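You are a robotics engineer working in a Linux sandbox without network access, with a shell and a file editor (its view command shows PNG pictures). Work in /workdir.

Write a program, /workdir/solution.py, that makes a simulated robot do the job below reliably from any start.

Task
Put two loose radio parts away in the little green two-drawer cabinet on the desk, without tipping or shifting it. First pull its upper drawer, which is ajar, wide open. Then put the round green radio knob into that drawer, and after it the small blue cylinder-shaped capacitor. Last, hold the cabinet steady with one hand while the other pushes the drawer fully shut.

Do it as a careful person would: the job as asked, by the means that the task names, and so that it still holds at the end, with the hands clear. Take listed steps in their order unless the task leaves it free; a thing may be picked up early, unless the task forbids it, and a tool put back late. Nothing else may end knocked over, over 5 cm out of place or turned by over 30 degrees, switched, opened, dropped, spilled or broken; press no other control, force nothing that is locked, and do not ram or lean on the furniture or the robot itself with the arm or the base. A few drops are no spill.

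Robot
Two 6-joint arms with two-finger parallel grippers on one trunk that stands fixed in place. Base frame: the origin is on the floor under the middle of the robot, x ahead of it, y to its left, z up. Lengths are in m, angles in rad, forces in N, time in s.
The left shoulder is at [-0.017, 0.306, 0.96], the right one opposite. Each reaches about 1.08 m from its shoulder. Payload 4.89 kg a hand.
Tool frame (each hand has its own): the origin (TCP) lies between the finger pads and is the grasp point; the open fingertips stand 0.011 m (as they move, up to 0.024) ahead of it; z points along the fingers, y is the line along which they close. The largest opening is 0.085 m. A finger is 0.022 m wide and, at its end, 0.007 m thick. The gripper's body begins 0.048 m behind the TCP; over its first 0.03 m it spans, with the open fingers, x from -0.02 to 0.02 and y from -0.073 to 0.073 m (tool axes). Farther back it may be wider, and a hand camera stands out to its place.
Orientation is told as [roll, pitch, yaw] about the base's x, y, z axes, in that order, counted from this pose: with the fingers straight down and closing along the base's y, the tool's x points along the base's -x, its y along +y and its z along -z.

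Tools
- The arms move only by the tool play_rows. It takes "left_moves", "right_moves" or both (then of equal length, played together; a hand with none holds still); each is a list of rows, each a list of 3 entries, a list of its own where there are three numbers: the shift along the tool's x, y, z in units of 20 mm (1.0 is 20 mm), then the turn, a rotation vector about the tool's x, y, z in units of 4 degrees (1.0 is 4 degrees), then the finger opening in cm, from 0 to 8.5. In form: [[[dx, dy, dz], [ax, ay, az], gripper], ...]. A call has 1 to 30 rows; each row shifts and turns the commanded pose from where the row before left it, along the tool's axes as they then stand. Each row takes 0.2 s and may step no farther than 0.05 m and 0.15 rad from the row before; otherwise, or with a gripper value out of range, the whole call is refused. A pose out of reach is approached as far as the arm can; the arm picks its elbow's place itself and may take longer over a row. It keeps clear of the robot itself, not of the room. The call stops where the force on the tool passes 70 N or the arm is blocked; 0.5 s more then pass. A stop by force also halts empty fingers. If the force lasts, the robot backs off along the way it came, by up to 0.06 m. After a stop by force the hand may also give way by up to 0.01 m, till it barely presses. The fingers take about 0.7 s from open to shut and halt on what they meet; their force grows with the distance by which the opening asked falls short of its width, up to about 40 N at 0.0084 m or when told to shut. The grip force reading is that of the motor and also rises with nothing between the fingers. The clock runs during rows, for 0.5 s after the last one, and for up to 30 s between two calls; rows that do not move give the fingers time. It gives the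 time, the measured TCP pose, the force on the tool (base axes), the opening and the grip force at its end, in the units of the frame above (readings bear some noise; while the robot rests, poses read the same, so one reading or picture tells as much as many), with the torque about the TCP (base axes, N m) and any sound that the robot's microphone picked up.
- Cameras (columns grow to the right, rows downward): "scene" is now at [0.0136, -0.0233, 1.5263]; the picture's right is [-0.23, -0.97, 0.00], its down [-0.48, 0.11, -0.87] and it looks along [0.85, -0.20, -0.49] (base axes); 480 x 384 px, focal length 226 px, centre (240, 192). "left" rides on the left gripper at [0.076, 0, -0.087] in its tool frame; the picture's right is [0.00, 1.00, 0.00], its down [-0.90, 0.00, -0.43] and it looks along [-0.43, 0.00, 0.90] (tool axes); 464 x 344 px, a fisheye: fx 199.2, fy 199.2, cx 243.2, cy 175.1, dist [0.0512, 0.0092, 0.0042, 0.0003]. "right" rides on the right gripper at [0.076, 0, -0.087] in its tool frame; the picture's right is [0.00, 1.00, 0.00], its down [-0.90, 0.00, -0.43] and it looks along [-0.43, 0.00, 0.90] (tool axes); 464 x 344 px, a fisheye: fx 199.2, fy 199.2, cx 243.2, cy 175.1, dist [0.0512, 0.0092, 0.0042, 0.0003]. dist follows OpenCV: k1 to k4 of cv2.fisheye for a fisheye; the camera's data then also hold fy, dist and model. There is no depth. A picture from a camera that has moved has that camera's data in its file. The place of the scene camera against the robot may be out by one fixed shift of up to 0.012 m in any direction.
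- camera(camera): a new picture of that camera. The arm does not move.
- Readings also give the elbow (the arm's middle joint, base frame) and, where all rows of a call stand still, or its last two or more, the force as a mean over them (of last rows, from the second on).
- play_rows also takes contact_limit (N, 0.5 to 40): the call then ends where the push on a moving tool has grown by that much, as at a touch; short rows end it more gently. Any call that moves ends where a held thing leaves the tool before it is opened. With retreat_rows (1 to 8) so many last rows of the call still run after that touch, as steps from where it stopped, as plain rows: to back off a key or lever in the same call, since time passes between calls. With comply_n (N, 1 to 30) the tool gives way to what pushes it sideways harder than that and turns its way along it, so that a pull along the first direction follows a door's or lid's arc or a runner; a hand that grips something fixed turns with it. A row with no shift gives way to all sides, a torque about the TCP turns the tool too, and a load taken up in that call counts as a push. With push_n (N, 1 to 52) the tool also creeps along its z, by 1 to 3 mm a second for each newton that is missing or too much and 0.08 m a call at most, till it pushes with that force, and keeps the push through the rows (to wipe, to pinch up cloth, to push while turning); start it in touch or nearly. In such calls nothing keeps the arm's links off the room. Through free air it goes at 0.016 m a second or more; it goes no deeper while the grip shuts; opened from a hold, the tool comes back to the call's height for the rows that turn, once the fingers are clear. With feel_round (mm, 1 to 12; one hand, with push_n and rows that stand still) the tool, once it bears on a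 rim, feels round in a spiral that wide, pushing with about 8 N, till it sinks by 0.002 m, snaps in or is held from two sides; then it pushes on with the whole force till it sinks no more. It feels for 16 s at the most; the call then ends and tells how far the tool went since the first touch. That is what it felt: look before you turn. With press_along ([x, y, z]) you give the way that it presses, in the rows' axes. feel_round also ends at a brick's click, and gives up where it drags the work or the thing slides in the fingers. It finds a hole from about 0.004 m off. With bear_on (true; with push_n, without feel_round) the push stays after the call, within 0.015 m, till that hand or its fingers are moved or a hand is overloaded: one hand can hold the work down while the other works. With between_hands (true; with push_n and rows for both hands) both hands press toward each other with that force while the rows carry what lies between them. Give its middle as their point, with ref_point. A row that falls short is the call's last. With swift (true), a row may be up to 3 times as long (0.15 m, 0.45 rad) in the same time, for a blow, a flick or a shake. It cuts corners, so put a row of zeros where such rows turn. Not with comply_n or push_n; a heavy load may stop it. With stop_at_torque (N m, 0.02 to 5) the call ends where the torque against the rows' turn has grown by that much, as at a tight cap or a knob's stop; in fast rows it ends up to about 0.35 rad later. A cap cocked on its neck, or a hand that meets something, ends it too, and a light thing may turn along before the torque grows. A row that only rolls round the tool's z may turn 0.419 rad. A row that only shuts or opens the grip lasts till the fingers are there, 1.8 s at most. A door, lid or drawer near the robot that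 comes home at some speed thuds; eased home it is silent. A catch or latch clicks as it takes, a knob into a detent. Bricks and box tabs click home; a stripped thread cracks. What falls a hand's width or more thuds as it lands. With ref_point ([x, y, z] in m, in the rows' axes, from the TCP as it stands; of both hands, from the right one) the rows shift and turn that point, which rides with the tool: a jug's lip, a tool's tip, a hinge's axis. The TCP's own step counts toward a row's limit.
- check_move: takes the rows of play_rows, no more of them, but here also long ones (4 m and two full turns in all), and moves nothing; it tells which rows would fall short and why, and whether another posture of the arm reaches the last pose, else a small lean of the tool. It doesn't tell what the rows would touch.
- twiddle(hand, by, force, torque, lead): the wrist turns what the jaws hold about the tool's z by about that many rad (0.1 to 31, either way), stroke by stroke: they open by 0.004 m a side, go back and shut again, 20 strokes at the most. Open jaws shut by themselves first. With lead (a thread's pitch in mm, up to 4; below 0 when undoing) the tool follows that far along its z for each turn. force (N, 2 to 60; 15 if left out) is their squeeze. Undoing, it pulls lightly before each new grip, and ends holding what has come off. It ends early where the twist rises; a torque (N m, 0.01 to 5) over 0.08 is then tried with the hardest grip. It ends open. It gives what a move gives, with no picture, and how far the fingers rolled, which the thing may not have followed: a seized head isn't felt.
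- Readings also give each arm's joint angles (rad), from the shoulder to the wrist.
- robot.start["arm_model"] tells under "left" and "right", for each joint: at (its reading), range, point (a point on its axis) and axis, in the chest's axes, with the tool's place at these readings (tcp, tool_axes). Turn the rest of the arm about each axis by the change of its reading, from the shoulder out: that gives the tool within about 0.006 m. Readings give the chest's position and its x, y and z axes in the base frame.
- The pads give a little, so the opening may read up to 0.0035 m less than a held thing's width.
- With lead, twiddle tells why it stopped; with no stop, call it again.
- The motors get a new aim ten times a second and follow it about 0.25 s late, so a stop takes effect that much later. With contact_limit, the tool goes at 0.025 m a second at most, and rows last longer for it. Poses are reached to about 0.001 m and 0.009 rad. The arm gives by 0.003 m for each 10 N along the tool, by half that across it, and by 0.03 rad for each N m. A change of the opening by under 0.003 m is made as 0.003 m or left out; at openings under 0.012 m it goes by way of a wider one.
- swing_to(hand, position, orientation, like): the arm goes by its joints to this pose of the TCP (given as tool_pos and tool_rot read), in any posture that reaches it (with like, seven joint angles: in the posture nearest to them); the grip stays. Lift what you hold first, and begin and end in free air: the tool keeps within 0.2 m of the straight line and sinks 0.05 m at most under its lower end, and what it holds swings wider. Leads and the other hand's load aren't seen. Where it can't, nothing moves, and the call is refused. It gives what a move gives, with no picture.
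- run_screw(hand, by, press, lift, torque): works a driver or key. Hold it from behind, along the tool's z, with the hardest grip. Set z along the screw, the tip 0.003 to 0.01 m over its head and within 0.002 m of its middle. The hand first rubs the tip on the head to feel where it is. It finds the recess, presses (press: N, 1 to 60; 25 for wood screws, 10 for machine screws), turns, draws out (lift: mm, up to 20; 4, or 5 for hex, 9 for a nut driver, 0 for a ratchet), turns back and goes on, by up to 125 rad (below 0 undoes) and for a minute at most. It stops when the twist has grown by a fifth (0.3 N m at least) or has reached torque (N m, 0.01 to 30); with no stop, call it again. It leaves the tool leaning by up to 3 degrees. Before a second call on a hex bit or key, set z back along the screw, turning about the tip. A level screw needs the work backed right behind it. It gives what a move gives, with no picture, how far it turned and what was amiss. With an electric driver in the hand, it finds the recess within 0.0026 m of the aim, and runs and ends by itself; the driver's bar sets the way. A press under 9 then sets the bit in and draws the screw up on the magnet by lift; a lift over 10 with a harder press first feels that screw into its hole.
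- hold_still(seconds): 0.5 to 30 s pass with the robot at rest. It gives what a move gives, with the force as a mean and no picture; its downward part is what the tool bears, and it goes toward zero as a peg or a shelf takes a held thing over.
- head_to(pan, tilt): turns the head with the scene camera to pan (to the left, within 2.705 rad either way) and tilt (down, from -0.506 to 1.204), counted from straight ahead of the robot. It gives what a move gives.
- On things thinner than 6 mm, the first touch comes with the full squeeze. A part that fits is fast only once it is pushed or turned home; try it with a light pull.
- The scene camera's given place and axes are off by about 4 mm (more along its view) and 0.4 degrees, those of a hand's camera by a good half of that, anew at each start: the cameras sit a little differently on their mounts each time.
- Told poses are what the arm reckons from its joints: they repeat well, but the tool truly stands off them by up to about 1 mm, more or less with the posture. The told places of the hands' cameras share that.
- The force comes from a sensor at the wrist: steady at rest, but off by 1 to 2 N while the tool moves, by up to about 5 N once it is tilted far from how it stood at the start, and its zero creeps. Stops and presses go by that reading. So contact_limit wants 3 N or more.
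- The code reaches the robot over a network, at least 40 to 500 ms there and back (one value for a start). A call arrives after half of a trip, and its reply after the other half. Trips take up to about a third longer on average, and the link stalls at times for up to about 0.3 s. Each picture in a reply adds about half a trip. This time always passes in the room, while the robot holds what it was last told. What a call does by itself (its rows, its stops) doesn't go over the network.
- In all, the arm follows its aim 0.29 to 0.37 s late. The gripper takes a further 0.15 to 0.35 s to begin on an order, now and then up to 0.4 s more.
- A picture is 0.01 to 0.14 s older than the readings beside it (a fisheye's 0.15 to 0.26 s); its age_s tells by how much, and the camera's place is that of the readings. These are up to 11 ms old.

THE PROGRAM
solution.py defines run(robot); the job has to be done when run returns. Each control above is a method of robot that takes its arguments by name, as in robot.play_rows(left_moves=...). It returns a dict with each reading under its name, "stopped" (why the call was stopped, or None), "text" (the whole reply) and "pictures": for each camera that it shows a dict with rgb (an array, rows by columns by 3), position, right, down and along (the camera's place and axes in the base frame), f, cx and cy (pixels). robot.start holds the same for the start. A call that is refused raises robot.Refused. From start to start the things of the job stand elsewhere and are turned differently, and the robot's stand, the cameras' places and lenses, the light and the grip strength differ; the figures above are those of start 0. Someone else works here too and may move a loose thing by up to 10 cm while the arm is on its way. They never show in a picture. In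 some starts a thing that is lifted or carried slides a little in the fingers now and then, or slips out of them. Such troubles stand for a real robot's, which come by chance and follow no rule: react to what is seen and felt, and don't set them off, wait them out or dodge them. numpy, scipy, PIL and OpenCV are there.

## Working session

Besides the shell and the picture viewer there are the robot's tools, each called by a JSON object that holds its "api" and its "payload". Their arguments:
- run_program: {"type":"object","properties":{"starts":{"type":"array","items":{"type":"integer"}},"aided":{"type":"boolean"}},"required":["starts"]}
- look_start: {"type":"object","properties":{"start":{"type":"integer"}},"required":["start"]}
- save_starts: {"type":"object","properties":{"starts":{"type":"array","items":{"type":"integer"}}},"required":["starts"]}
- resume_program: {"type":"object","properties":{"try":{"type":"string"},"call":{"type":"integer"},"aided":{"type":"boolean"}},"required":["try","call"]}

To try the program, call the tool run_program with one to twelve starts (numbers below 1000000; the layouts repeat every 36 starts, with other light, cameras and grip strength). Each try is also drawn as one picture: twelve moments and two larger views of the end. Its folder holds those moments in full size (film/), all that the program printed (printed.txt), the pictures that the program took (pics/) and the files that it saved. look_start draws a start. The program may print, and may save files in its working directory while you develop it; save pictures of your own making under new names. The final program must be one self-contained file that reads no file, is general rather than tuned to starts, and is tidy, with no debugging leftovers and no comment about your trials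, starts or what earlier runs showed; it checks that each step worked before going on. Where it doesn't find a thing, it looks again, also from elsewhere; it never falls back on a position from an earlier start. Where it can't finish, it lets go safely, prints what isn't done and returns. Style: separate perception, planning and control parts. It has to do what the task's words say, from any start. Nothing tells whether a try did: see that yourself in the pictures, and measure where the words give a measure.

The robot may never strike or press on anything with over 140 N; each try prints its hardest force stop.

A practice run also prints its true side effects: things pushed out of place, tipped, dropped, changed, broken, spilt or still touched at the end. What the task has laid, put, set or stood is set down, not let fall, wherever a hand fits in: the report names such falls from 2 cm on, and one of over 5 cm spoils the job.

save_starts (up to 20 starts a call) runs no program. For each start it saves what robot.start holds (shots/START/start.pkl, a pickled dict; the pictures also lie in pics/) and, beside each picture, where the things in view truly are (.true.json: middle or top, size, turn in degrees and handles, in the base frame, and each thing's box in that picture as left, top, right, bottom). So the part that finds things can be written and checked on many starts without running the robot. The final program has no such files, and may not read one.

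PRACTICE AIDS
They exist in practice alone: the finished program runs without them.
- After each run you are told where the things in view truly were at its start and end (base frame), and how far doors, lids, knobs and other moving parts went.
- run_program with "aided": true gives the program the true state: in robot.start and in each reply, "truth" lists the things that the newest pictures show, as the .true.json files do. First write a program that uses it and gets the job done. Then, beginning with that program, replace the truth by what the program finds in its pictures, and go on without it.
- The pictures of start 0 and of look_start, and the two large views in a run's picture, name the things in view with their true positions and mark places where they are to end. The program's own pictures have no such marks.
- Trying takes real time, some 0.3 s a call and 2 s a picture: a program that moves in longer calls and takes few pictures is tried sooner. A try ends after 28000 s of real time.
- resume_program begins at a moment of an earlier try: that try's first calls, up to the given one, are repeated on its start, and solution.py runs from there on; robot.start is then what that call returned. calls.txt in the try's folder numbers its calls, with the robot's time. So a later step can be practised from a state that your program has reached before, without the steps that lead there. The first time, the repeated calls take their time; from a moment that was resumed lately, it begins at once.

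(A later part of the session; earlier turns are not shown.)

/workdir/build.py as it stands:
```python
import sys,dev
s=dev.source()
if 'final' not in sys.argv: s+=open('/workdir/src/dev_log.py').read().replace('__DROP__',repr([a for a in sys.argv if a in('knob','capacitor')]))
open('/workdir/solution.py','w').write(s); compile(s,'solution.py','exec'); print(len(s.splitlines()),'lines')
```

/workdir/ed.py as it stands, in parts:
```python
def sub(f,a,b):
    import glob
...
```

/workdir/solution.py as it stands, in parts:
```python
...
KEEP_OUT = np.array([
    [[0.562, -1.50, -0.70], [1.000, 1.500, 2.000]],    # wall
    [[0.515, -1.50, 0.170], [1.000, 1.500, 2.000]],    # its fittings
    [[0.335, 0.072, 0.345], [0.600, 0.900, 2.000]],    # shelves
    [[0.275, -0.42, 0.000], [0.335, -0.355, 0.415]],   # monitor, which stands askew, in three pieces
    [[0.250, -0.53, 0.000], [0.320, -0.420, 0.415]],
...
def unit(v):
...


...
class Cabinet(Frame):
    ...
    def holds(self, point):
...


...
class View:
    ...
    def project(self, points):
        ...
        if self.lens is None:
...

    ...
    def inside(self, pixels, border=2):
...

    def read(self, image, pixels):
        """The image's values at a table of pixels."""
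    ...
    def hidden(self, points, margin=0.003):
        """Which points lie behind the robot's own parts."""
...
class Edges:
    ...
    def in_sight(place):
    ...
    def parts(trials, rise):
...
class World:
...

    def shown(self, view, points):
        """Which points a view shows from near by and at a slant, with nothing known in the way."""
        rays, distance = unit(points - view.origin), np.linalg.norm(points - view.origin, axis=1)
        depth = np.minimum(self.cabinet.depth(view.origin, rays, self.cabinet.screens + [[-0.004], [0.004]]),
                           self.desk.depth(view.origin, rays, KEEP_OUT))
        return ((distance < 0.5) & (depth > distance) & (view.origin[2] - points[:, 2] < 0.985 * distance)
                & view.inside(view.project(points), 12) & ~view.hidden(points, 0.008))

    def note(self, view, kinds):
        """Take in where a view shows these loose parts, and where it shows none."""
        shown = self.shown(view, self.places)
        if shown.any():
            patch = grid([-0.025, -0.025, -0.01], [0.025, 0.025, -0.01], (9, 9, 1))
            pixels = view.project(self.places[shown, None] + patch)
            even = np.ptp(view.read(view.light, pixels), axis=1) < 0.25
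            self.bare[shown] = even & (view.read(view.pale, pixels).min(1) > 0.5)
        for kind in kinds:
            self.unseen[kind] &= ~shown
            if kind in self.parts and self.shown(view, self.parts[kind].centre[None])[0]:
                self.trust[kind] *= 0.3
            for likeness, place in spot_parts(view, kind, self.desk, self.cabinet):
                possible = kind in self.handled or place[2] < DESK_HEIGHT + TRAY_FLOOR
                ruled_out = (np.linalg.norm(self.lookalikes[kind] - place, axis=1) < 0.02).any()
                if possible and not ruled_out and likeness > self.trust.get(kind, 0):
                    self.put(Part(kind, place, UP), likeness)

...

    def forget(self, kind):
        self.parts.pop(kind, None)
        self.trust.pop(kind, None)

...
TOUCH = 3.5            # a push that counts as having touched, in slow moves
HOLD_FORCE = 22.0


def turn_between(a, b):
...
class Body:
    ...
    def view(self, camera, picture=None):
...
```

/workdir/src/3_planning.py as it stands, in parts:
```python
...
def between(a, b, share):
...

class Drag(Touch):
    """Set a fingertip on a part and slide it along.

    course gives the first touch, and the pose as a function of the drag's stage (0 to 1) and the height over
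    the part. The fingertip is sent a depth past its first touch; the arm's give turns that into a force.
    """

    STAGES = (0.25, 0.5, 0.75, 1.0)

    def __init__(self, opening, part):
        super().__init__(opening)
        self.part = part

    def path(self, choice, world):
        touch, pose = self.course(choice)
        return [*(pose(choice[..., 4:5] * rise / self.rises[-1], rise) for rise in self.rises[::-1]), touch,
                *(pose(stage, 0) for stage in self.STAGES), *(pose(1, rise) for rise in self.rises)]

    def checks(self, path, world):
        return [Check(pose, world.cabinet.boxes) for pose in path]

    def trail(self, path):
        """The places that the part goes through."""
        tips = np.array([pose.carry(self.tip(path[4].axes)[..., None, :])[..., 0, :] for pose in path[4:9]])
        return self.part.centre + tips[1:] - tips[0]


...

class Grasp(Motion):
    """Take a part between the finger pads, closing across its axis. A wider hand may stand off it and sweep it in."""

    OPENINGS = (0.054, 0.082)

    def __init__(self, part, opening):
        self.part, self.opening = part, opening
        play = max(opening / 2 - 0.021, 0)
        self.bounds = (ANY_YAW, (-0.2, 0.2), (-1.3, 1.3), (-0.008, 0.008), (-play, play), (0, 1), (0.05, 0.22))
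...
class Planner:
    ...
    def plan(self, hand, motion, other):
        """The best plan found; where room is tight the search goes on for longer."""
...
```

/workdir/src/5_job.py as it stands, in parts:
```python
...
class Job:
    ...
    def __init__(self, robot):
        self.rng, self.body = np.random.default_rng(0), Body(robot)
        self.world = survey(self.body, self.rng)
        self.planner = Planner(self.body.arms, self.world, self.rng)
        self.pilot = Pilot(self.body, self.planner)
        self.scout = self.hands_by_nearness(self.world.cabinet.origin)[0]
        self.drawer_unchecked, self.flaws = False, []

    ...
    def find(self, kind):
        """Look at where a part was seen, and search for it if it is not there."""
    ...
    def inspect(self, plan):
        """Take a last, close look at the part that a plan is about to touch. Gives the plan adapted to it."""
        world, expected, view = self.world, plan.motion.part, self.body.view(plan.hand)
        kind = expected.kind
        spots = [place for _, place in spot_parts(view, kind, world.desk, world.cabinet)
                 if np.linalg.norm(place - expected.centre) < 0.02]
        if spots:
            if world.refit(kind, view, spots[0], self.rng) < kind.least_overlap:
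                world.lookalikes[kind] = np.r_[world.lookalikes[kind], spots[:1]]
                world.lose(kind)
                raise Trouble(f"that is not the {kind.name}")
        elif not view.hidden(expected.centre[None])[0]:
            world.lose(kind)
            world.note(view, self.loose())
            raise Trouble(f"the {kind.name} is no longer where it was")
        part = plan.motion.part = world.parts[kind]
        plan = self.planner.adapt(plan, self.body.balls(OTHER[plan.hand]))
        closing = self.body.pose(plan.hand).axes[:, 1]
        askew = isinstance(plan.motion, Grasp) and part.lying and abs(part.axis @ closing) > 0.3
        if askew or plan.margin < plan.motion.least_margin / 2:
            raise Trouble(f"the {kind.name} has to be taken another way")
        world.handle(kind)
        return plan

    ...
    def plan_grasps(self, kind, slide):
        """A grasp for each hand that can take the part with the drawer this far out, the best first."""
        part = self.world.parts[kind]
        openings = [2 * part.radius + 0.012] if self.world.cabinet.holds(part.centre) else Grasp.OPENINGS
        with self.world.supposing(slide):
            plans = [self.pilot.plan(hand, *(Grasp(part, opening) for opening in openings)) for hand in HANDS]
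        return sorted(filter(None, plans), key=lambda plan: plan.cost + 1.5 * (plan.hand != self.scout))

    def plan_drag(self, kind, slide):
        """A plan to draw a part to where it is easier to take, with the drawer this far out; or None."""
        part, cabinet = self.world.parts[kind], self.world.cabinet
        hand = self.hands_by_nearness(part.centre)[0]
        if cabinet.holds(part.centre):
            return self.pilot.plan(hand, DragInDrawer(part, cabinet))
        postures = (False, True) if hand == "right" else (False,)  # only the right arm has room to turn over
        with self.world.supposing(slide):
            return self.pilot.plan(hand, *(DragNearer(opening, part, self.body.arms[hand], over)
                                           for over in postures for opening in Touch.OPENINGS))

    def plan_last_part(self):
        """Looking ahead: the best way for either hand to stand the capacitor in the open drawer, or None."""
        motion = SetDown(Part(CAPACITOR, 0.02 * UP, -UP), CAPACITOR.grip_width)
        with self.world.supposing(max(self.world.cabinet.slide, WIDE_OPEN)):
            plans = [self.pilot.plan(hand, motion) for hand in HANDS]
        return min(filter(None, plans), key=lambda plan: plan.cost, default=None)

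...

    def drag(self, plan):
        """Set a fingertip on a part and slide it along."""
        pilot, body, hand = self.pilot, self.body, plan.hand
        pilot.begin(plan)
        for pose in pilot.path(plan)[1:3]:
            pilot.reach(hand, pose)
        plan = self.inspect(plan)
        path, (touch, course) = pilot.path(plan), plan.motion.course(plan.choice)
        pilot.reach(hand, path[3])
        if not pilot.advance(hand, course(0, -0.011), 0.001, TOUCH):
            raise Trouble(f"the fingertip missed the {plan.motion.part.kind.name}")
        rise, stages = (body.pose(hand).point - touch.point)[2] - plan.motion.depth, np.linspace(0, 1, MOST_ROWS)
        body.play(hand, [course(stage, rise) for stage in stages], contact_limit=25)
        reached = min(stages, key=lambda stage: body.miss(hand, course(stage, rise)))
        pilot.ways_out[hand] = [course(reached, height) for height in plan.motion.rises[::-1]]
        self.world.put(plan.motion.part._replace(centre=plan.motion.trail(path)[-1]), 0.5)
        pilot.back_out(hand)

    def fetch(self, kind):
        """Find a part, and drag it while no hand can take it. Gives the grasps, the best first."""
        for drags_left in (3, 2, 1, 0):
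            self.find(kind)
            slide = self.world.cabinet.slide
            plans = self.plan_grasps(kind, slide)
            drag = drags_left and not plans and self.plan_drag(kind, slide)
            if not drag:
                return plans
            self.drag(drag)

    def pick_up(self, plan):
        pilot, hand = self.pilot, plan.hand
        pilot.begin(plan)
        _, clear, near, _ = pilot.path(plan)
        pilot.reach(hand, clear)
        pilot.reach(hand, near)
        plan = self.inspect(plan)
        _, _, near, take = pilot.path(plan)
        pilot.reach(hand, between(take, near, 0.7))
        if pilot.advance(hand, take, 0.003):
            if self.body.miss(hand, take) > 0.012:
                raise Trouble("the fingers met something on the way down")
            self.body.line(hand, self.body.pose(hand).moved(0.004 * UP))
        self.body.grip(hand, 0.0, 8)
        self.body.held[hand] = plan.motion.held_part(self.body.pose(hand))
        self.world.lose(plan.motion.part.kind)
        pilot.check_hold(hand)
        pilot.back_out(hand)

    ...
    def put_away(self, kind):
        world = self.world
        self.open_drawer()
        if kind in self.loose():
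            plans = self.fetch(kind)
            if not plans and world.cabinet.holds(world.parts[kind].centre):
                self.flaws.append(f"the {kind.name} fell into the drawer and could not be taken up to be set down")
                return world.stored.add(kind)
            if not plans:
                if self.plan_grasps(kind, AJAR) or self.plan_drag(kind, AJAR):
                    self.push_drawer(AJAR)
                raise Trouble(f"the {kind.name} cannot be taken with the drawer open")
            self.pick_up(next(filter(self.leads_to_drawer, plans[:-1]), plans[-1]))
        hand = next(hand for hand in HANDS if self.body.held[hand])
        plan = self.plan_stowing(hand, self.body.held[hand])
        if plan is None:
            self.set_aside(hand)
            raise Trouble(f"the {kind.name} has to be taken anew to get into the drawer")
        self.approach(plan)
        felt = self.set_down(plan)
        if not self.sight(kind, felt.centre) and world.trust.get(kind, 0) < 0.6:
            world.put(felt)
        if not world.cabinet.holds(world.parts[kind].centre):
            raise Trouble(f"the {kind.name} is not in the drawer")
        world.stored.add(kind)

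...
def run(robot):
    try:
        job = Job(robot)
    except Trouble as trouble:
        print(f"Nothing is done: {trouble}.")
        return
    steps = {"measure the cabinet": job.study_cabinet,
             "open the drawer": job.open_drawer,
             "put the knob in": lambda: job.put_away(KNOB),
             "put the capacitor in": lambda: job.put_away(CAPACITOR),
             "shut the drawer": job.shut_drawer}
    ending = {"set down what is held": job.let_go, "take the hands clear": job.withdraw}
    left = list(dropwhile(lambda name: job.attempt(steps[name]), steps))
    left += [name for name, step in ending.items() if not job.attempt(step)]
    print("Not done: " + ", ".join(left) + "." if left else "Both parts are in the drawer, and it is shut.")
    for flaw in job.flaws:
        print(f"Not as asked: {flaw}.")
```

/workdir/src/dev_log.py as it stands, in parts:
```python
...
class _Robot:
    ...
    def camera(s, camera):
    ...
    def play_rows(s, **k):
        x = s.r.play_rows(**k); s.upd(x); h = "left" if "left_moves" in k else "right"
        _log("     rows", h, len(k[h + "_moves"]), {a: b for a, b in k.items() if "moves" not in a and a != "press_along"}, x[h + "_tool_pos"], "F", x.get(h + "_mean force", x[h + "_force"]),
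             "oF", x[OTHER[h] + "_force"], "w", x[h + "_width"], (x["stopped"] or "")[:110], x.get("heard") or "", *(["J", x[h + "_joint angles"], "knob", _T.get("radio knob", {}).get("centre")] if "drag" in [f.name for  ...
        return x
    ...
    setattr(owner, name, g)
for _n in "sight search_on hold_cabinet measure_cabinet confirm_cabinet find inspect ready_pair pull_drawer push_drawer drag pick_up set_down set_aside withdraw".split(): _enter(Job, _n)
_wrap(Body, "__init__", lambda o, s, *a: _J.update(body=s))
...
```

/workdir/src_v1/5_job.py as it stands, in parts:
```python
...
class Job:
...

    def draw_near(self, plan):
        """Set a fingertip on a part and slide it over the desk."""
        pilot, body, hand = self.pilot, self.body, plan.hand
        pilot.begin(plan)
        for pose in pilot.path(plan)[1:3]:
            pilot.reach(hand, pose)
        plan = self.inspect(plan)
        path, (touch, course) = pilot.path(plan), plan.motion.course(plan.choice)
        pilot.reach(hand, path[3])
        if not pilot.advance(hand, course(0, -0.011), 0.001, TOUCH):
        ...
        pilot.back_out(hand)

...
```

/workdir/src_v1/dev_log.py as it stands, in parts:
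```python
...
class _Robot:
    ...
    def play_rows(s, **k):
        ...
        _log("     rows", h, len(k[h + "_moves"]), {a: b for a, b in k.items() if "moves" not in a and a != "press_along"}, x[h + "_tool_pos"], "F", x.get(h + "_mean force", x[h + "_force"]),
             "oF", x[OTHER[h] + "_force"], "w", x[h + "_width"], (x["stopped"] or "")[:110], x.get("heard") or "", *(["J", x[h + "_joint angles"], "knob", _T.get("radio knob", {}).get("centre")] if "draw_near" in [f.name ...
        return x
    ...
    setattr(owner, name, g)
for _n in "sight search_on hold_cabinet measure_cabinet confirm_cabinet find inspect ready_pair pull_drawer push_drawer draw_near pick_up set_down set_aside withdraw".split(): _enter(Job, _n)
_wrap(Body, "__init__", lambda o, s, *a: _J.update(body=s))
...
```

View /workdir/v/a.png

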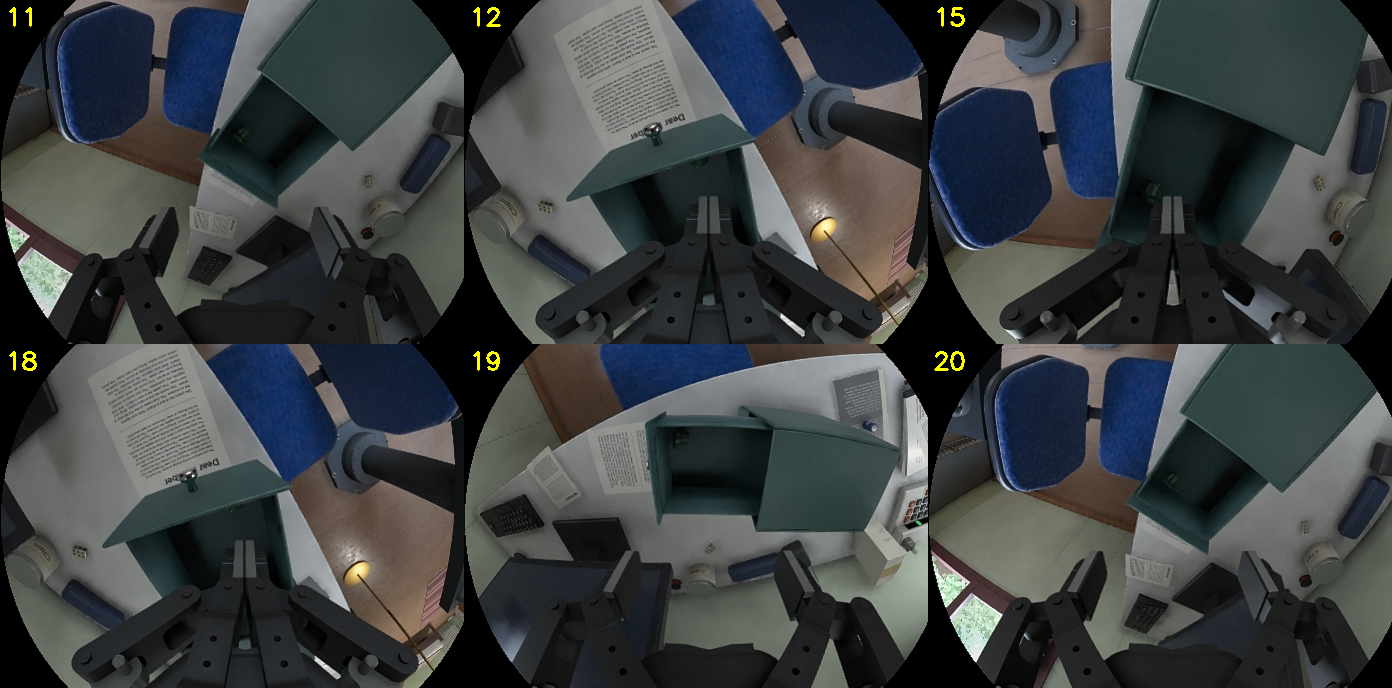

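```bash
cd /workdir; cat > e11.py <<'E'
from ed import *
old3=open('src_v1/3_planning.py').read(); old5=open('src_v1/5_job.py').read()
cut=lambda s,a,b: s[s.index(a):s.index(b)]
between(3,'class Drag(Touch):','class Grasp(Motion):',cut(old3,'class Drag(Touch):','class Grasp(Motion):'))
sub(4,'HOLD_FORCE = 22.0\n',"""HOLD_FORCE = 22.0
DRAG_DEPTH = 0.0045    # how far a dragging fingertip is sent past its first touch; the arm's give makes the force
""")
between(5,'    def plan_drag(self, kind, slide):','    def plan_last_part(self):',cut(old5,'    def plan_drag(self, kind, slide):','    def plan_last_part(self):'))
between(5,'    def drag(self, plan):','    def pick_up(self, plan):',cut(old5,'    def draw_near(self, plan):','    def fetch(self, kind):')+'''    def fetch(self, kind):
        """Find a part, and draw it nearer over the desk while no hand can take it. Gives the grasps, the best first."""
        for drags_left in (3, 2, 1, 0):
            self.find(kind)
            slide = self.world.cabinet.slide
            plans = self.plan_grasps(kind, slide)
            drag = drags_left and not plans and not self.world.in_drawer(kind) and self.plan_drag(kind, slide)
            if not drag:
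                return plans
            self.draw_near(drag)

''')
sub(2,'''    def forget(self, kind):
''','''    def in_drawer(self, kind):
        return kind in self.parts and self.cabinet.holds(self.parts[kind].centre)

    def forget(self, kind):
''')
sub(5,'if self.world.cabinet.holds(part.centre) else','if self.world.in_drawer(kind) else')
sub(5,'''        if not world.cabinet.holds(world.parts[kind].centre):
''','''        if not world.in_drawer(kind):
''')
sub(5,'''            if not plans and world.cabinet.holds(world.parts[kind].centre):
                self.flaws.append(f"the {kind.name} fell into the drawer and could not be taken up to be set down")
                return world.stored.add(kind)
''','''            if world.in_drawer(kind):  # it has fallen in; if a hand fits, try once to set it down properly
                self.falls.append(kind)
                if not plans or self.falls.count(kind) > 1:
                    return world.stored.add(kind)
''')
sub(5,'self.drawer_unchecked, self.flaws = False, []','self.drawer_unchecked, self.falls = False, []')
sub(5,'''    for flaw in job.flaws:
        print(f"Not as asked: {flaw}.")''','''    for kind in set(job.falls):
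        print(f"Not as asked: the {kind.name} slipped and fell into the drawer.")''')
sub(5,'''        elif not view.hidden(expected.centre[None])[0]:
''','''        elif world.in_sight(view, expected.centre[None], 0.003)[0]:
''')
between(2,'    def shown(self, view, points):','    def note(self','''    def in_sight(self, view, points, margin):
        """Which points have neither the cabinet nor, within a margin, the robot between them and the camera."""
        rays, distance = unit(points - view.origin), np.linalg.norm(points - view.origin, axis=1)
        depth = self.cabinet.depth(view.origin, rays, self.cabinet.screens + [[-0.004], [0.004]])
        return (depth > distance) & ~view.hidden(points, margin)

    def shown(self, view, points):
        """Which points a view shows from near by and at a slant, with nothing known in the way."""
        rays, distance = unit(points - view.origin), np.linalg.norm(points - view.origin, axis=1)
        return ((distance < 0.5) & (rays[:, 2] > -0.985) & view.inside(view.project(points), 12)
                & (self.desk.depth(view.origin, rays, KEEP_OUT) > distance) & self.in_sight(view, points, 0.008))

''')
sub(5,'''        askew = isinstance(plan.motion, Grasp) and part.lying and abs(part.axis @ closing) > 0.3
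        if askew or plan.margin < plan.motion.least_margin / 2:
''','''        was_askew, askew = (finding.lying * abs(finding.axis @ closing) for finding in (expected, part))
        if isinstance(plan.motion, Grasp) and askew > was_askew + 0.3 or plan.margin < plan.motion.least_margin / 2:
''')
s=open('src/dev_log.py').read().replace('push_drawer drag ','push_drawer draw_near ').replace('"drag" in','"draw_near" in')
open('src/dev_log.py','w').write(s)
E
python e11.py && python build.py final && diff final_v1.py solution.py | grep -c '^[<>]'; awk 'length>120' solution.py; python -m pyflakes solution.py 2>&1 | head; sed -n '/def put_away/,/def shut_drawer/p' solution.py; grep -h -A2 "FORCED" runs/033*/log.txt | cut -c1-170
```

```text
2098 lines
129
python3.13: No module named pyflakes
    def put_away(self, kind):
        world = self.world
        self.open_drawer()
        if kind in self.loose():
            plans = self.fetch(kind)
            if world.in_drawer(kind):  # it has fallen in; if a hand fits, try once to set it down properly
                self.falls.append(kind)
                if not plans or self.falls.count(kind) > 1:
                    return world.stored.add(kind)
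            if not plans:
                if self.plan_grasps(kind, AJAR) or self.plan_drag(kind, AJAR):
                    self.push_drawer(AJAR)
                raise Trouble(f"the {kind.name} cannot be taken with the drawer open")
            self.pick_up(next(filter(self.leads_to_drawer, plans[:-1]), plans[-1]))
        hand = next(hand for hand in HANDS if self.body.held[hand])
        plan = self.plan_stowing(hand, self.body.held[hand])
        if plan is None:
            self.set_aside(hand)
            raise Trouble(f"the {kind.name} has to be taken anew to get into the drawer")
        self.approach(plan)
        felt = self.set_down(plan)
        if not self.sight(kind, felt.centre) and world.trust.get(kind, 0) < 0.6:
            world.put(felt)
        if not world.in_drawer(kind):
            raise Trouble(f"the {kind.name} is not in the drawer")
        world.stored.add(kind)

    def shut_drawer(self):
 145.0 FORCED DROP knob
 145.0      rows right 5 {} [0.6933, -0.4675, 0.9963] F [1.06, -2.49, -0.73] oF [0.9, -1.2, -2.0] w 0.0448  thud
 147.5      rows right 5 {} [0.6933, -0.4675, 0.9963] F [1.06, -2.49, -0.71] oF [0.7, -1.2, -2.0] w 0.0  
--
 163.0 FORCED DROP knob
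 163.0      rows right 5 {} [0.7717, -0.2332, 1.0007] F [0.16, 0.2, 0.53] oF [0.0, 0.0, 0.1] w 0.0456  thud
 166.1      rows right 5 {} [0.7717, -0.2332, 1.0007] F [0.12, 0.23, 0.53] oF [0.3, -0.2, 0.0] w 0.0  
--
 332.8 FORCED DROP capacitor
 332.8      rows right 5 {} [0.7657, -0.2479, 0.9962] F [-0.68, -0.02, 0.35] oF [-0.3, -0.5, -0.6] w 0.0456  thud
 335.9      rows right 5 {} [0.7657, -0.2479, 0.9962] F [-0.69, 0.02, 0.39] oF [0.0, -0.2, -0.3] w 0.0  
--
 138.0 FORCED DROP knob
 138.0      rows right 5 {} [0.7749, -0.1864, 1.0008] F [0.91, -0.3, -0.34] oF [-0.8, -1.3, -1.0] w 0.0452  thud
 140.4      rows right 5 {} [0.7749, -0.1864, 1.0009] F [0.91, -0.35, -0.32] oF [-0.8, -1.1, -0.7] w 0.0  
--
 268.0 FORCED DROP capacitor
 268.0      rows right 5 {} [0.7817, -0.1923, 0.9962] F [0.58, -0.52, -0.01] oF [0.5, -1.2, -0.7] w 0.0452  thud
 270.5      rows right 5 {} [0.7817, -0.1923, 0.9962] F [0.58, -0.52, 0.02] oF [0.5, -1.2, -0.7] w 0.0  
```

```bash
cd /workdir; python build.py knob capacitor
```

```text
2179 lines
```

{"api": "run_program", "payload": {"starts": [39,44,73,85], "aided": true}}

```text
start 39: the program ran to its end; ended at 463 s after 142 calls; force stops 0; side effects: none; picture: runs/034_start39/film.png
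truly, at the start (base frame, m): upper card file drawer middle [0.716, -0.39, 0.869], slid to 0.025 (shut 0.0, open 0.116); inside of the upper card file drawer top [0.72, -0.378, 0.846], turned -18.0 degrees; capacitor middle [0.73, -0.15, 0.755], turned -90.0 degrees; card file middle [0.731, -0.345, 0.835], turned -18.0 degrees
truly, at the end (base frame, m): upper card file drawer middle [0.724, -0.366, 0.869], slid to 0.0 (shut 0.0, open 0.116); capacitor middle [0.721, -0.374, 0.855], turned -64.0 degrees; card file middle [0.731, -0.345, 0.835], turned -18.0 degrees
truly, parts that move: upper card file drawer slides from 0 (shut) to 116 (open) mm: 25 at the start, -0 to 108.6 on the way, 0 at the end; lower card file drawer slides from 0 (shut) to 116 (open) mm: 0 at the start, 0 to 0 on the way, 0 at the end; desk light switch turns from 0 (shut) to 44 (open) degrees: 44 at the start, 44 to 44 on the way, 44 at the end; weather board reset key slides from 0 (shut) to 3 (open) mm: -0 at the start, -0 to -0 on the way, -0 at the end; adding machine total key slides from 0 (shut) to 3 (open) mm: -0 at the start, -0 to -0 on the way, -0 at the end; adding machine minus key slides from 0 (shut) to 3 (open) mm: -0 at the start, -0 to -0 on the way, -0 at the end; adding machine plus key slides from 0 (shut) to 3 (open) mm: -0 at the start, -0 to -0 on the way, -0 at the end; adding machine three key slides from 0 (shut) to 3 (open) mm: -0 at the start, -0 to -0 on the way, -0 at the end
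Trying again: the knob is not in the fingers.
Trying again: the knob is not in the fingers.
Trying again: the capacitor is not in the fingers.
Both parts are in the drawer, and it is shut.
Not as asked: the knob slipped and fell into the drawer.
Not as asked: the capacitor slipped and fell into the drawer.
pictures 29 real 1011 s

start 44: the program ran to its end; ended at 438 s after 124 calls; force stops 0; side effects: none; picture: runs/034_start44/film.png
truly, at the start (base frame, m): upper card file drawer middle [0.762, -0.339, 0.869], slid to 0.025 (shut 0.0, open 0.116); capacitor middle [0.73, -0.15, 0.755], turned -90.0 degrees; card file middle [0.759, -0.386, 0.835], turned 176.0 degrees
truly, at the end (base frame, m): upper card file drawer middle [0.76, -0.364, 0.869], slid to 0.0 (shut 0.0, open 0.116); radio knob middle [0.759, -0.407, 0.857], turned -22.0 degrees; inside of the upper card file drawer top [0.76, -0.377, 0.846], turned 176.0 degrees; card file middle [0.759, -0.386, 0.835], turned 176.0 degrees
truly, parts that move: upper card file drawer slides from 0 (shut) to 116 (open) mm: 25 at the start, -0 to 111.7 on the way, 0 at the end; lower card file drawer slides from 0 (shut) to 116 (open) mm: 0 at the start, 0 to 0 on the way, 0 at the end; desk light switch turns from 0 (shut) to 44 (open) degrees: 44 at the start, 44 to 44 on the way, 44 at the end; weather board reset key slides from 0 (shut) to 3 (open) mm: -0 at the start, -0 to -0 on the way, -0 at the end; adding machine total key slides from 0 (shut) to 3 (open) mm: -0 at the start, -0 to -0 on the way, -0 at the end; adding machine minus key slides from 0 (shut) to 3 (open) mm: -0 at the start, -0 to -0 on the way, -0 at the end; adding machine three key slides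 from 0 (shut) to 3 (open) mm: -0 at the start, -0 to -0 on the way, -0 at the end; adding machine clear key slides from 0 (shut) to 3 (open) mm: -0 at the start, -0 to -0 on the way, -0 at the end
Trying again: the knob is not in the fingers.
Trying again: the capacitor is not in the fingers.
Both parts are in the drawer, and it is shut.
Not as asked: the knob slipped and fell into the drawer.
Not as asked: the capacitor slipped and fell into the drawer.
pictures 25 real 931 s

start 73: the program ran to its end; ended at 611 s after 155 calls; force stops 0; side effects: card file tipped; card file was pushed out of place; picture: runs/034_start73/film.png
truly, at the start (base frame, m): upper card file drawer middle [0.745, -0.288, 0.869], slid to 0.025 (shut 0.0, open 0.116); capacitor middle [0.73, -0.15, 0.755], turned -90.0 degrees; card file middle [0.732, -0.334, 0.835], turned 164.0 degrees
truly, at the end (base frame, m): upper card file drawer middle [0.937, -0.202, 0.891], slid to 0.0538 (shut 0.0, open 0.116); radio knob middle [0.976, -0.194, 0.817], turned -47.0 degrees; inside of the upper card file drawer top [0.919, -0.216, 0.878], turned -50.0 degrees; capacitor middle [0.73, -0.15, 0.755], turned -90.0 degrees; card file middle [0.911, -0.223, 0.815], turned -50.0 degrees
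truly, parts that move: upper card file drawer slides from 0 (shut) to 116 (open) mm: 25 at the start, 25 to 116 on the way, 53.8 at the end; desk light switch turns from 0 (shut) to 44 (open) degrees: 44 at the start, 44 to 44 on the way, 44 at the end; lower card file drawer slides from 0 (shut) to 116 (open) mm: 0 at the start, 0 to 0 on the way, -0 at the end; adding machine total key slides from 0 (shut) to 3 (open) mm: -0 at the start, -0 to -0 on the way, -0 at the end; adding machine minus key slides from 0 (shut) to 3 (open) mm: -0 at the start, -0 to -0 on the way, -0 at the end; adding machine three key slides from 0 (shut) to 3 (open) mm: -0 at the start, -0 to -0 on the way, -0 at the end; adding machine clear key slides from 0 (shut) to 3 (open) mm: -0 at the start, -0 to -0 on the way, -0 at the end; adding machine plus key slides from 0 (shut) to 3 (open) mm: -0 at the start, -0 to -0 on the way, -0 at the end
Trying again: the knob is not in the fingers.
Trying again: the cabinet cannot be made out.
Trying again: the knob is not in the fingers.
Trying again: the knob is nowhere to be seen.
Trying again: the cabinet cannot be made out.
Not done: put the knob in, put the capacitor in, shut the drawer.
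Not as asked: the knob slipped and fell into the drawer.
pictures 55 real 1300 s

start 85: the program ran to its end; ended at 454 s after 110 calls; force stops 0; side effects: none; picture: runs/034_start85/film.png
truly, at the start (base frame, m): upper card file drawer middle [0.767, -0.308, 0.869], slid to 0.025 (shut 0.0, open 0.116); capacitor middle [0.73, -0.15, 0.755], turned -90.0 degrees; card file middle [0.806, -0.334, 0.835], turned -124.0 degrees; letter middle [0.69, -0.616, 0.735], its own corners [[0.591, -0.698, 0.735], [0.734, -0.736, 0.735], [0.788, -0.533, 0.736], [0.645, -0.495, 0.735]], 100% lying open
truly, at the end (base frame, m): upper card file drawer middle [0.788, -0.322, 0.869], slid to 0.0 (shut 0.0, open 0.116); inside of the upper card file drawer top [0.799, -0.329, 0.846], turned -124.0 degrees; capacitor middle [0.808, -0.376, 0.855], turned -79.0 degrees; card file middle [0.806, -0.334, 0.835], turned -124.0 degrees; letter middle [0.69, -0.616, 0.735], its own corners [[0.591, -0.698, 0.735], [0.734, -0.736, 0.735], [0.788, -0.533, 0.736], [0.645, -0.495, 0.735]], 100% lying open
truly, parts that move: upper card file drawer slides from 0 (shut) to 116 (open) mm: 25 at the start, -0 to 112.1 on the way, 0 at the end; lower card file drawer slides from 0 (shut) to 116 (open) mm: 0 at the start, 0 to 0 on the way, 0 at the end; weather board reset key slides from 0 (shut) to 3 (open) mm: -0 at the start, -0 to -0 on the way, -0 at the end; desk light switch turns from 0 (shut) to 44 (open) degrees: 44 at the start, 44 to 44 on the way, 44 at the end; adding machine total key slides from 0 (shut) to 3 (open) mm: -0 at the start, -0 to -0 on the way, -0 at the end; adding machine minus key slides from 0 (shut) to 3 (open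) mm: -0 at the start, -0 to -0 on the way, -0 at the end; adding machine plus key slides from 0 (shut) to 3 (open) mm: -0 at the start, -0 to -0 on the way, -0 at the end; adding machine three key slides from 0 (shut) to 3 (open) mm: -0 at the start, -0 to -0 on the way, -0 at the end
Trying again: the knob is not in the fingers.
Trying again: the capacitor is no longer where it was.
Trying again: the capacitor is not in the fingers.
Both parts are in the drawer, and it is shut.
Not as asked: the capacitor slipped and fell into the drawer.
Not as asked: the knob slipped and fell into the drawer.
pictures 24 real 1011 s
```

```bash
cd /workdir; ls; cat lg2.sh; ls -d tries/* 2>/dev/null | tail -20
```

```text
build.py
built.py
dev.py
draw.txt
e1.py
e10.py
e11.py
e2.py
e3.py
e4.py
e5.py
e6.py
e7.py
e8.py
e9.py
ed.py
exp_base.py
exp_drag.py
exp_swing.py
f1.txt
f2.txt
final_v1.py
geo.py
keep
kin0.py
knobs.json
lay.py
lg.sh
lg2.sh
mont.py
pics
probe_tail2.py
probe_tail3.py
runs
shots
solution.py
src
src_bak_2105
src_bak_2230
src_v1
start0
t_bound.py
t_cabv.py
t_close.py
t_col.py
t_dbg.py
t_desk.py
t_dr.py
t_dr2.py
t_dr3.py
t_drag.py
t_end.py
t_far.py
t_fit.py
t_fit2.py
t_free.py
t_g.py
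t_g2.py
t_in.py
t_last.py
t_links.py
t_links2.py
t_links3.py
t_links4.py
t_map.py
t_mix.py
t_mm.py
t_near.py
t_ov.py
t_over.py
t_ovl.py
t_pics.py
t_plan.py
t_route.py
t_route2.py
t_sheet.py
t_show.py
t_spot.py
t_start.py
t_study.py
t_tint.py
tab.py
v
#!/bin/bash
grep -v "fit_cab 1\|swing \|plan left Grasp c[0-9][0-9][0-9]" runs/$1/log.txt | grep -v "rows .* {} " | sed -e 's/true \[[^]]*\]//' -e 's/ oF \[[^]]*\]//' -e 's/; the commanded pose now//' -e 's/the force on the tool changed by as much as was asked/TOUCH/' -e "s/{'contact_limit': /cl/" -e 's/ J \[[^]]*\]//' -e 's/   */ /g' | cut -c1-170
```

```bash
cd /workdir; ./lg2.sh 034_start73 | awk '/FORCED DROP/{p=1} p' | cut -c1-260 | head -200
```

```text
 168.0 FORCED DROP knob
 173.3 >> set_down (real 393)
 173.3 rows right 30 cl6.0} [0.7546, -0.2199, 0.8939] F [-0.2, -0.57, -0.45] w 0.0 
 180.2 !! set_down the knob is not in the fingers
 183.4 >> find knob (real 411)
 183.4 >> search_on knob (real 411)
 183.4 plan right Look c0.5 m4.32 [-0.233 -0. -0.372 0.359]
 189.9 picture 10 right
 189.9 put 0.97 knob [ 0.812 -0.2266 0.8545] up err [10. -1.6 -2.5] tilt 105
 189.9 put 0.94 capacitor [ 0.727 -0.1496 0.749 ] up err [-3. 0.4 -6. ] tilt 0
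 189.9 >> sight knob (real 423)
 189.9 plan right Look c0.2 m5.62 [-0.168 -0.062 -0.306 0.321]
 193.4 picture 11 right
 193.4 put 0.97 knob [ 0.8045 -0.2255 0.8545] up err [ 2.5 -0.5 -2.5] tilt 105
 193.4 put 0.60 capacitor [ 0.7245 -0.1502 0.749 ] up err [-5.5 -0.2 -6. ] tilt 0
 193.4 fit_part 1 0.84 knob [ 0.8008 -0.2247 0.8587] [-0.9381 0.1731 -0.3 ] err [-1.2 0.3 1.7] tilt 105
 193.4 put 1.00 knob [ 0.8008 -0.2247 0.8587] [-0.9381 0.1731 -0.3 ] err [-1.2 0.3 1.7] tilt 105
 193.4 plan right Grasp c3.0 m0.51 [-1.813 -0.026 0.196 0. 0. 1. 0.053]
 193.4 plan left Grasp c18.6 m-0.14 [ 1.171 -0.164 0.504 0.007 0. 0.972 0.118]
 193.4 >> pick_up (real 448)
 217.5 rows right 6 cl6.0} [0.7993, -0.2372, 0.9317] F [0.28, 0.08, 0.0] w 0.0404 
 221.4 rows right 3 cl6.0} [0.7993, -0.2372, 0.9286] F [0.34, -0.04, 0.25] w 0.0404 
 222.8 >> inspect (real 492)
 222.8 picture 12 right
 222.8 fit_part 2 0.64 knob [ 0.8026 -0.2273 0.8583] [ 0.5174 -0.8014 -0.3 ] err [ 0.6 -2.3 1.3] tilt 105
 222.8 fit_part 1 0.66 knob [ 0.7999 -0.2259 0.8583] [-0.9539 -0. -0.3 ] err [-2.1 -0.9 1.3] tilt 105
 222.8 put 1.00 knob [ 0.7999 -0.2259 0.8583] [-0.9539 -0. -0.3 ] err [-2.1 -0.9 1.3] tilt 105
 222.8 adapt right Grasp c3.8 m0.43 [-1.825 -0.034 0.248 0. 0. 0.989 0.054]
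 222.8 rows right 3 cl6.0} [0.7984, -0.2377, 0.9126] F [0.85, 0.09, 0.4] w 0.0404 
 225.8 rows right 14 cl6.0} [0.7997, -0.2288, 0.8791] F [1.11, 0.69, -0.2] w 0.0404 
 243.0 plan right SetDown c0.2 m1.58 [-2.372 -0.053 -0.055 0.13 0. 0.978]
 243.0 plan left SetDown c0.5 m1.18 [-2.348 0.156 -0.192 0.139 -0.016 0.881]
 243.0 plan right SetDown c3.6 m1.06 [-0.7 -0.223 0.241 0.109 -0.005 0.035]
 253.1 >> confirm_cabinet (real 568)
 253.1 picture 13 right
 253.1 >> measure_cabinet (real 569)
 253.1 plan right Look c0.0 m2.76 [ 0.96 -0.05 0.215 0.28 ]
 257.8 picture 14 right
 257.8 plan right Look c0.0 m4.28 [-0.926 0.002 0.245 0.28 ]
 268.9 picture 15 right
 268.9 plan right Look c0.0 m2.79 [ 0.96 -0.051 0.213 0.28 ]
 280.2 picture 16 right
 280.2 plan right Look c0.0 m4.29 [-0.924 0.002 0.241 0.28 ]
 290.7 picture 17 right
 290.7 plan right Look c0.0 m2.74 [ 0.962 -0.048 0.215 0.28 ]
 301.5 picture 18 right
 301.5 plan right Look c0.0 m4.26 [-0.927 -0.001 0.242 0.28 ]
 313.2 picture 19 right
 313.2 plan right Look c0.0 m2.75 [ 0.961 -0.049 0.216 0.28 ]
 324.6 picture 20 right
 324.6 plan right Look c0.0 m4.31 [-0.929 0.002 0.242 0.28 ]
 336.4 picture 21 right
 336.4 !! measure_cabinet the cabinet cannot be made out
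 336.4 !! confirm_cabinet the cabinet cannot be made out
 336.4 plan right SetDown c0.2 m1.56 [-0.77 -0.029 -0.024 0.136 -0.002 0.655]
 336.4 plan left SetDown c0.4 m1.29 [ 2.343 0.216 0.11 0.127 -0.017 0.99 ]
 336.4 plan right SetDown c2.8 m1.07 [-2.421 -0.239 -0.2 0.107 0.004 0.003]
 347.0 >> confirm_cabinet (real 864)
 347.0 picture 22 right
 347.0 >> measure_cabinet (real 866)
 347.0 plan right Look c0.0 m2.71 [ 0.953 -0.045 0.212 0.28 ]
 353.6 !! measure_cabinet the knob is not in the fingers
 353.6 !! confirm_cabinet the knob is not in the fingers
 353.6 >> find knob (real 884)
 353.6 >> search_on knob (real 884)
 353.6 plan right Look c1.2 m5.84 [-0.855 0.049 -0.122 0.418]
 359.1 picture 23 right
 359.1 >> search_on knob (real 894)
 359.1 plan right Look c0.2 m5.15 [-0.252 -0.009 -0.217 0.344]
 362.9 picture 24 right
 362.9 put 0.95 capacitor [ 0.7266 -0.1502 0.749 ] up err [-3.4 -0.2 -6. ] tilt 0
 362.9 >> search_on knob (real 901)
 362.9 plan right Look c0.8 m3.65 [-0.242 0.002 -0.462 0.373]
 366.1 picture 25 right
 366.1 put 0.95 capacitor [ 0.7266 -0.1497 0.749 ] up err [-3.4 0.3 -6. ] tilt 0
 366.1 >> search_on knob (real 906)
 366.1 plan right Look c0.1 m2.49 [-2.007 -0.132 -0.153 0.28 ]
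 372.1 picture 26 right
 372.1 >> search_on knob (real 916)
 372.1 plan right Look c0.3 m2.87 [ 2.251 0.016 -0.178 0.341]
 383.4 picture 27 right
 383.4 >> search_on knob (real 934)
 383.4 plan right Look c0.2 m6.71 [ 0.276 -0. -0.179 0.34 ]
 389.6 picture 28 right
 389.6 put 0.76 capacitor [ 0.7294 -0.1482 0.749 ] up err [-0.6 1.8 -6. ] tilt 0
 389.6 >> search_on knob (real 943)
 389.6 plan right Look c0.2 m3.23 [-0.216 -0. -0.177 0.34 ]
 393.4 picture 29 right
 393.4 >> search_on knob (real 950)
 393.4 plan right Look c0.8 m2.12 [ 0.248 -0.129 -0.349 0.447]
 399.5 picture 30 right
 399.5 >> search_on knob (real 960)
 399.5 plan right Look c0.4 m2.36 [ 1.51 -0.396 -0.032 0.375]
 405.4 picture 31 right
 405.4 >> search_on knob (real 968)
 405.4 plan right Look c1.0 m1.83 [-2.041 0.072 0.772 0.44 ]
 416.2 picture 32 right
 416.2 >> search_on knob (real 985)
 416.2 plan right Look c0.5 m2.09 [ 1.062 -0.465 0.088 0.387]
 426.7 picture 33 right
 426.7 >> search_on knob (real 1001)
 426.7 plan right Look c0.5 m2.27 [ 0.855 -0.436 0.287 0.391]
 430.3 picture 34 right
 430.3 >> search_on knob (real 1007)
 430.3 plan right Look c0.6 m2.28 [ 1.105 -0.379 0.503 0.404]
 433.5 picture 35 right
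 433.5 >> search_on knob (real 1012)
 433.5 plan right Look c0.6 m1.91 [-2.43 0.484 0.292 0.4 ]
 444.4 picture 36 right
 444.4 >> search_on knob (real 1027)
 444.4 plan right Look c0.7 m1.96 [ 1.642 -0.373 0.56 0.411]
 456.2 picture 37 right
 456.2 >> search_on knob (real 1042)
 456.2 plan right Look c0.8 m2.22 [ 1.198 -0.446 0.178 0.495]
 460.6 picture 38 right
 460.6 >> search_on knob (real 1050)
 460.6 plan right Look c0.8 m2.09 [ 1.004 -0.432 0.338 0.488]
 463.9 picture 39 right
 463.9 >> search_on knob (real 1055)
 463.9 plan right Look c0.2 m3.33 [-0.75 -0. -0.179 0.34 ]
 471.4 picture 40 right
 471.4 >> search_on knob (real 1067)
 471.4 plan right Look c0.9 m2.16 [-2.056 0.461 0.002 0.512]
 478.3 picture 41 right
 478.3 >> search_on knob (real 1078)
 478.3 plan right Look c0.9 m2.07 [ 0.934 -0.48 0.253 0.499]
 488.4 picture 42 right
 488.4 !! find the knob is nowhere to be seen
 488.4 >> find knob (real 1094)
 488.4 >> search_on knob (real 1094)
 488.4 plan right Look c1.0 m2.10 [-2.378 0.478 0.095 0.52 ]
 498.9 picture 43 right
 498.9 >> search_on knob (real 1111)
 498.9 plan right Look c1.2 m1.78 [-2.904 0.557 0.149 0.541]
 502.6 picture 44 right
 502.6 >> search_on knob (real 1117)
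 502.6 plan right Look c1.6 m1.69 [-3.142 0.405 0.76 0.55 ]
 508.5 picture 45 right
 508.5 >> search_on knob (real 1126)
 508.5 plan right Look c1.5 m1.67 [2.054 0.071 0.815 0.55 ]
 522.4 picture 46 right
 522.4 >> search_on knob (real 1148)
 522.4 >> measure_cabinet (real 1148)
 522.4 plan right Look c0.0 m2.74 [ 0.961 -0.049 0.216 0.28 ]
 527.4 picture 47 right
 527.4 plan right Look c0.1 m2.45 [-0.947 0.26 0.163 0.28 ]
 535.8 picture 48 right
 535.8 plan right Look c0.3 m2.11 [ 0.951 -0.287 -0.132 0.28 ]
 548.1 picture 49 right
 548.1 fit_cab 2 0.57 err [ -0.1 -21.4 90.1 -1. ] 
 548.1 plan right Look c0.1 m2.47 [-0.953 0.257 0.167 0.28 ]
 560.2 picture 50 right
 560.2 plan right Look c0.3 m2.17 [ 0.799 0.019 -0.236 0.28 ]
 570.3 picture 51 right
 570.3 plan right Look c0.1 m2.44 [-0.947 0.255 0.168 0.28 ]
 580.0 picture 52 right
 580.0 plan right Look c0.2 m2.12 [ 0.943 -0.279 -0.13 0.28 ]
 591.0 picture 53 right
 591.0 fit_cab 2 0.54 err [ 0.6 -21.6 90.5 -2.1] 
 591.0 plan right Look c0.1 m2.47 [-0.949 0.257 0.162 0.28 ]
 601.7 picture 54 right
 601.7 !! measure_cabinet the cabinet cannot be made out
 601.7 !! search_on the cabinet cannot be made out
 601.7 !! find the cabinet cannot be made out
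 601.7 >> withdraw (real 1290)
```

```bash
cd /workdir; awk '/ 222.8 adapt/{p=1} p' runs/034_start73/log.txt | head -60 | cut -c1-330; ls runs/034_start73 runs/034_start73/film; cat runs/034_start73/printed.txt | tail -20
```

```text
runs/034_start73:
calls.txt
film
film.png
log.txt
pics
printed.txt
shots.pkl
solution.py

runs/034_start73/film:
00_0s.png
01_21s.png
02_78s.png
03_102s.png
04_133s.png
05_168s.png
06_230s.png
07_280s.png
08_347s.png
09_414s.png
10_527s.png
11_611s.png
Trying again: the knob is not in the fingers.
Trying again: the cabinet cannot be made out.
Trying again: the knob is not in the fingers.
Trying again: the knob is nowhere to be seen.
Trying again: the cabinet cannot be made out.
Not done: put the knob in, put the capacitor in, shut the drawer.
Not as asked: the knob slipped and fell into the drawer.
pictures 55 real 1300 s
```

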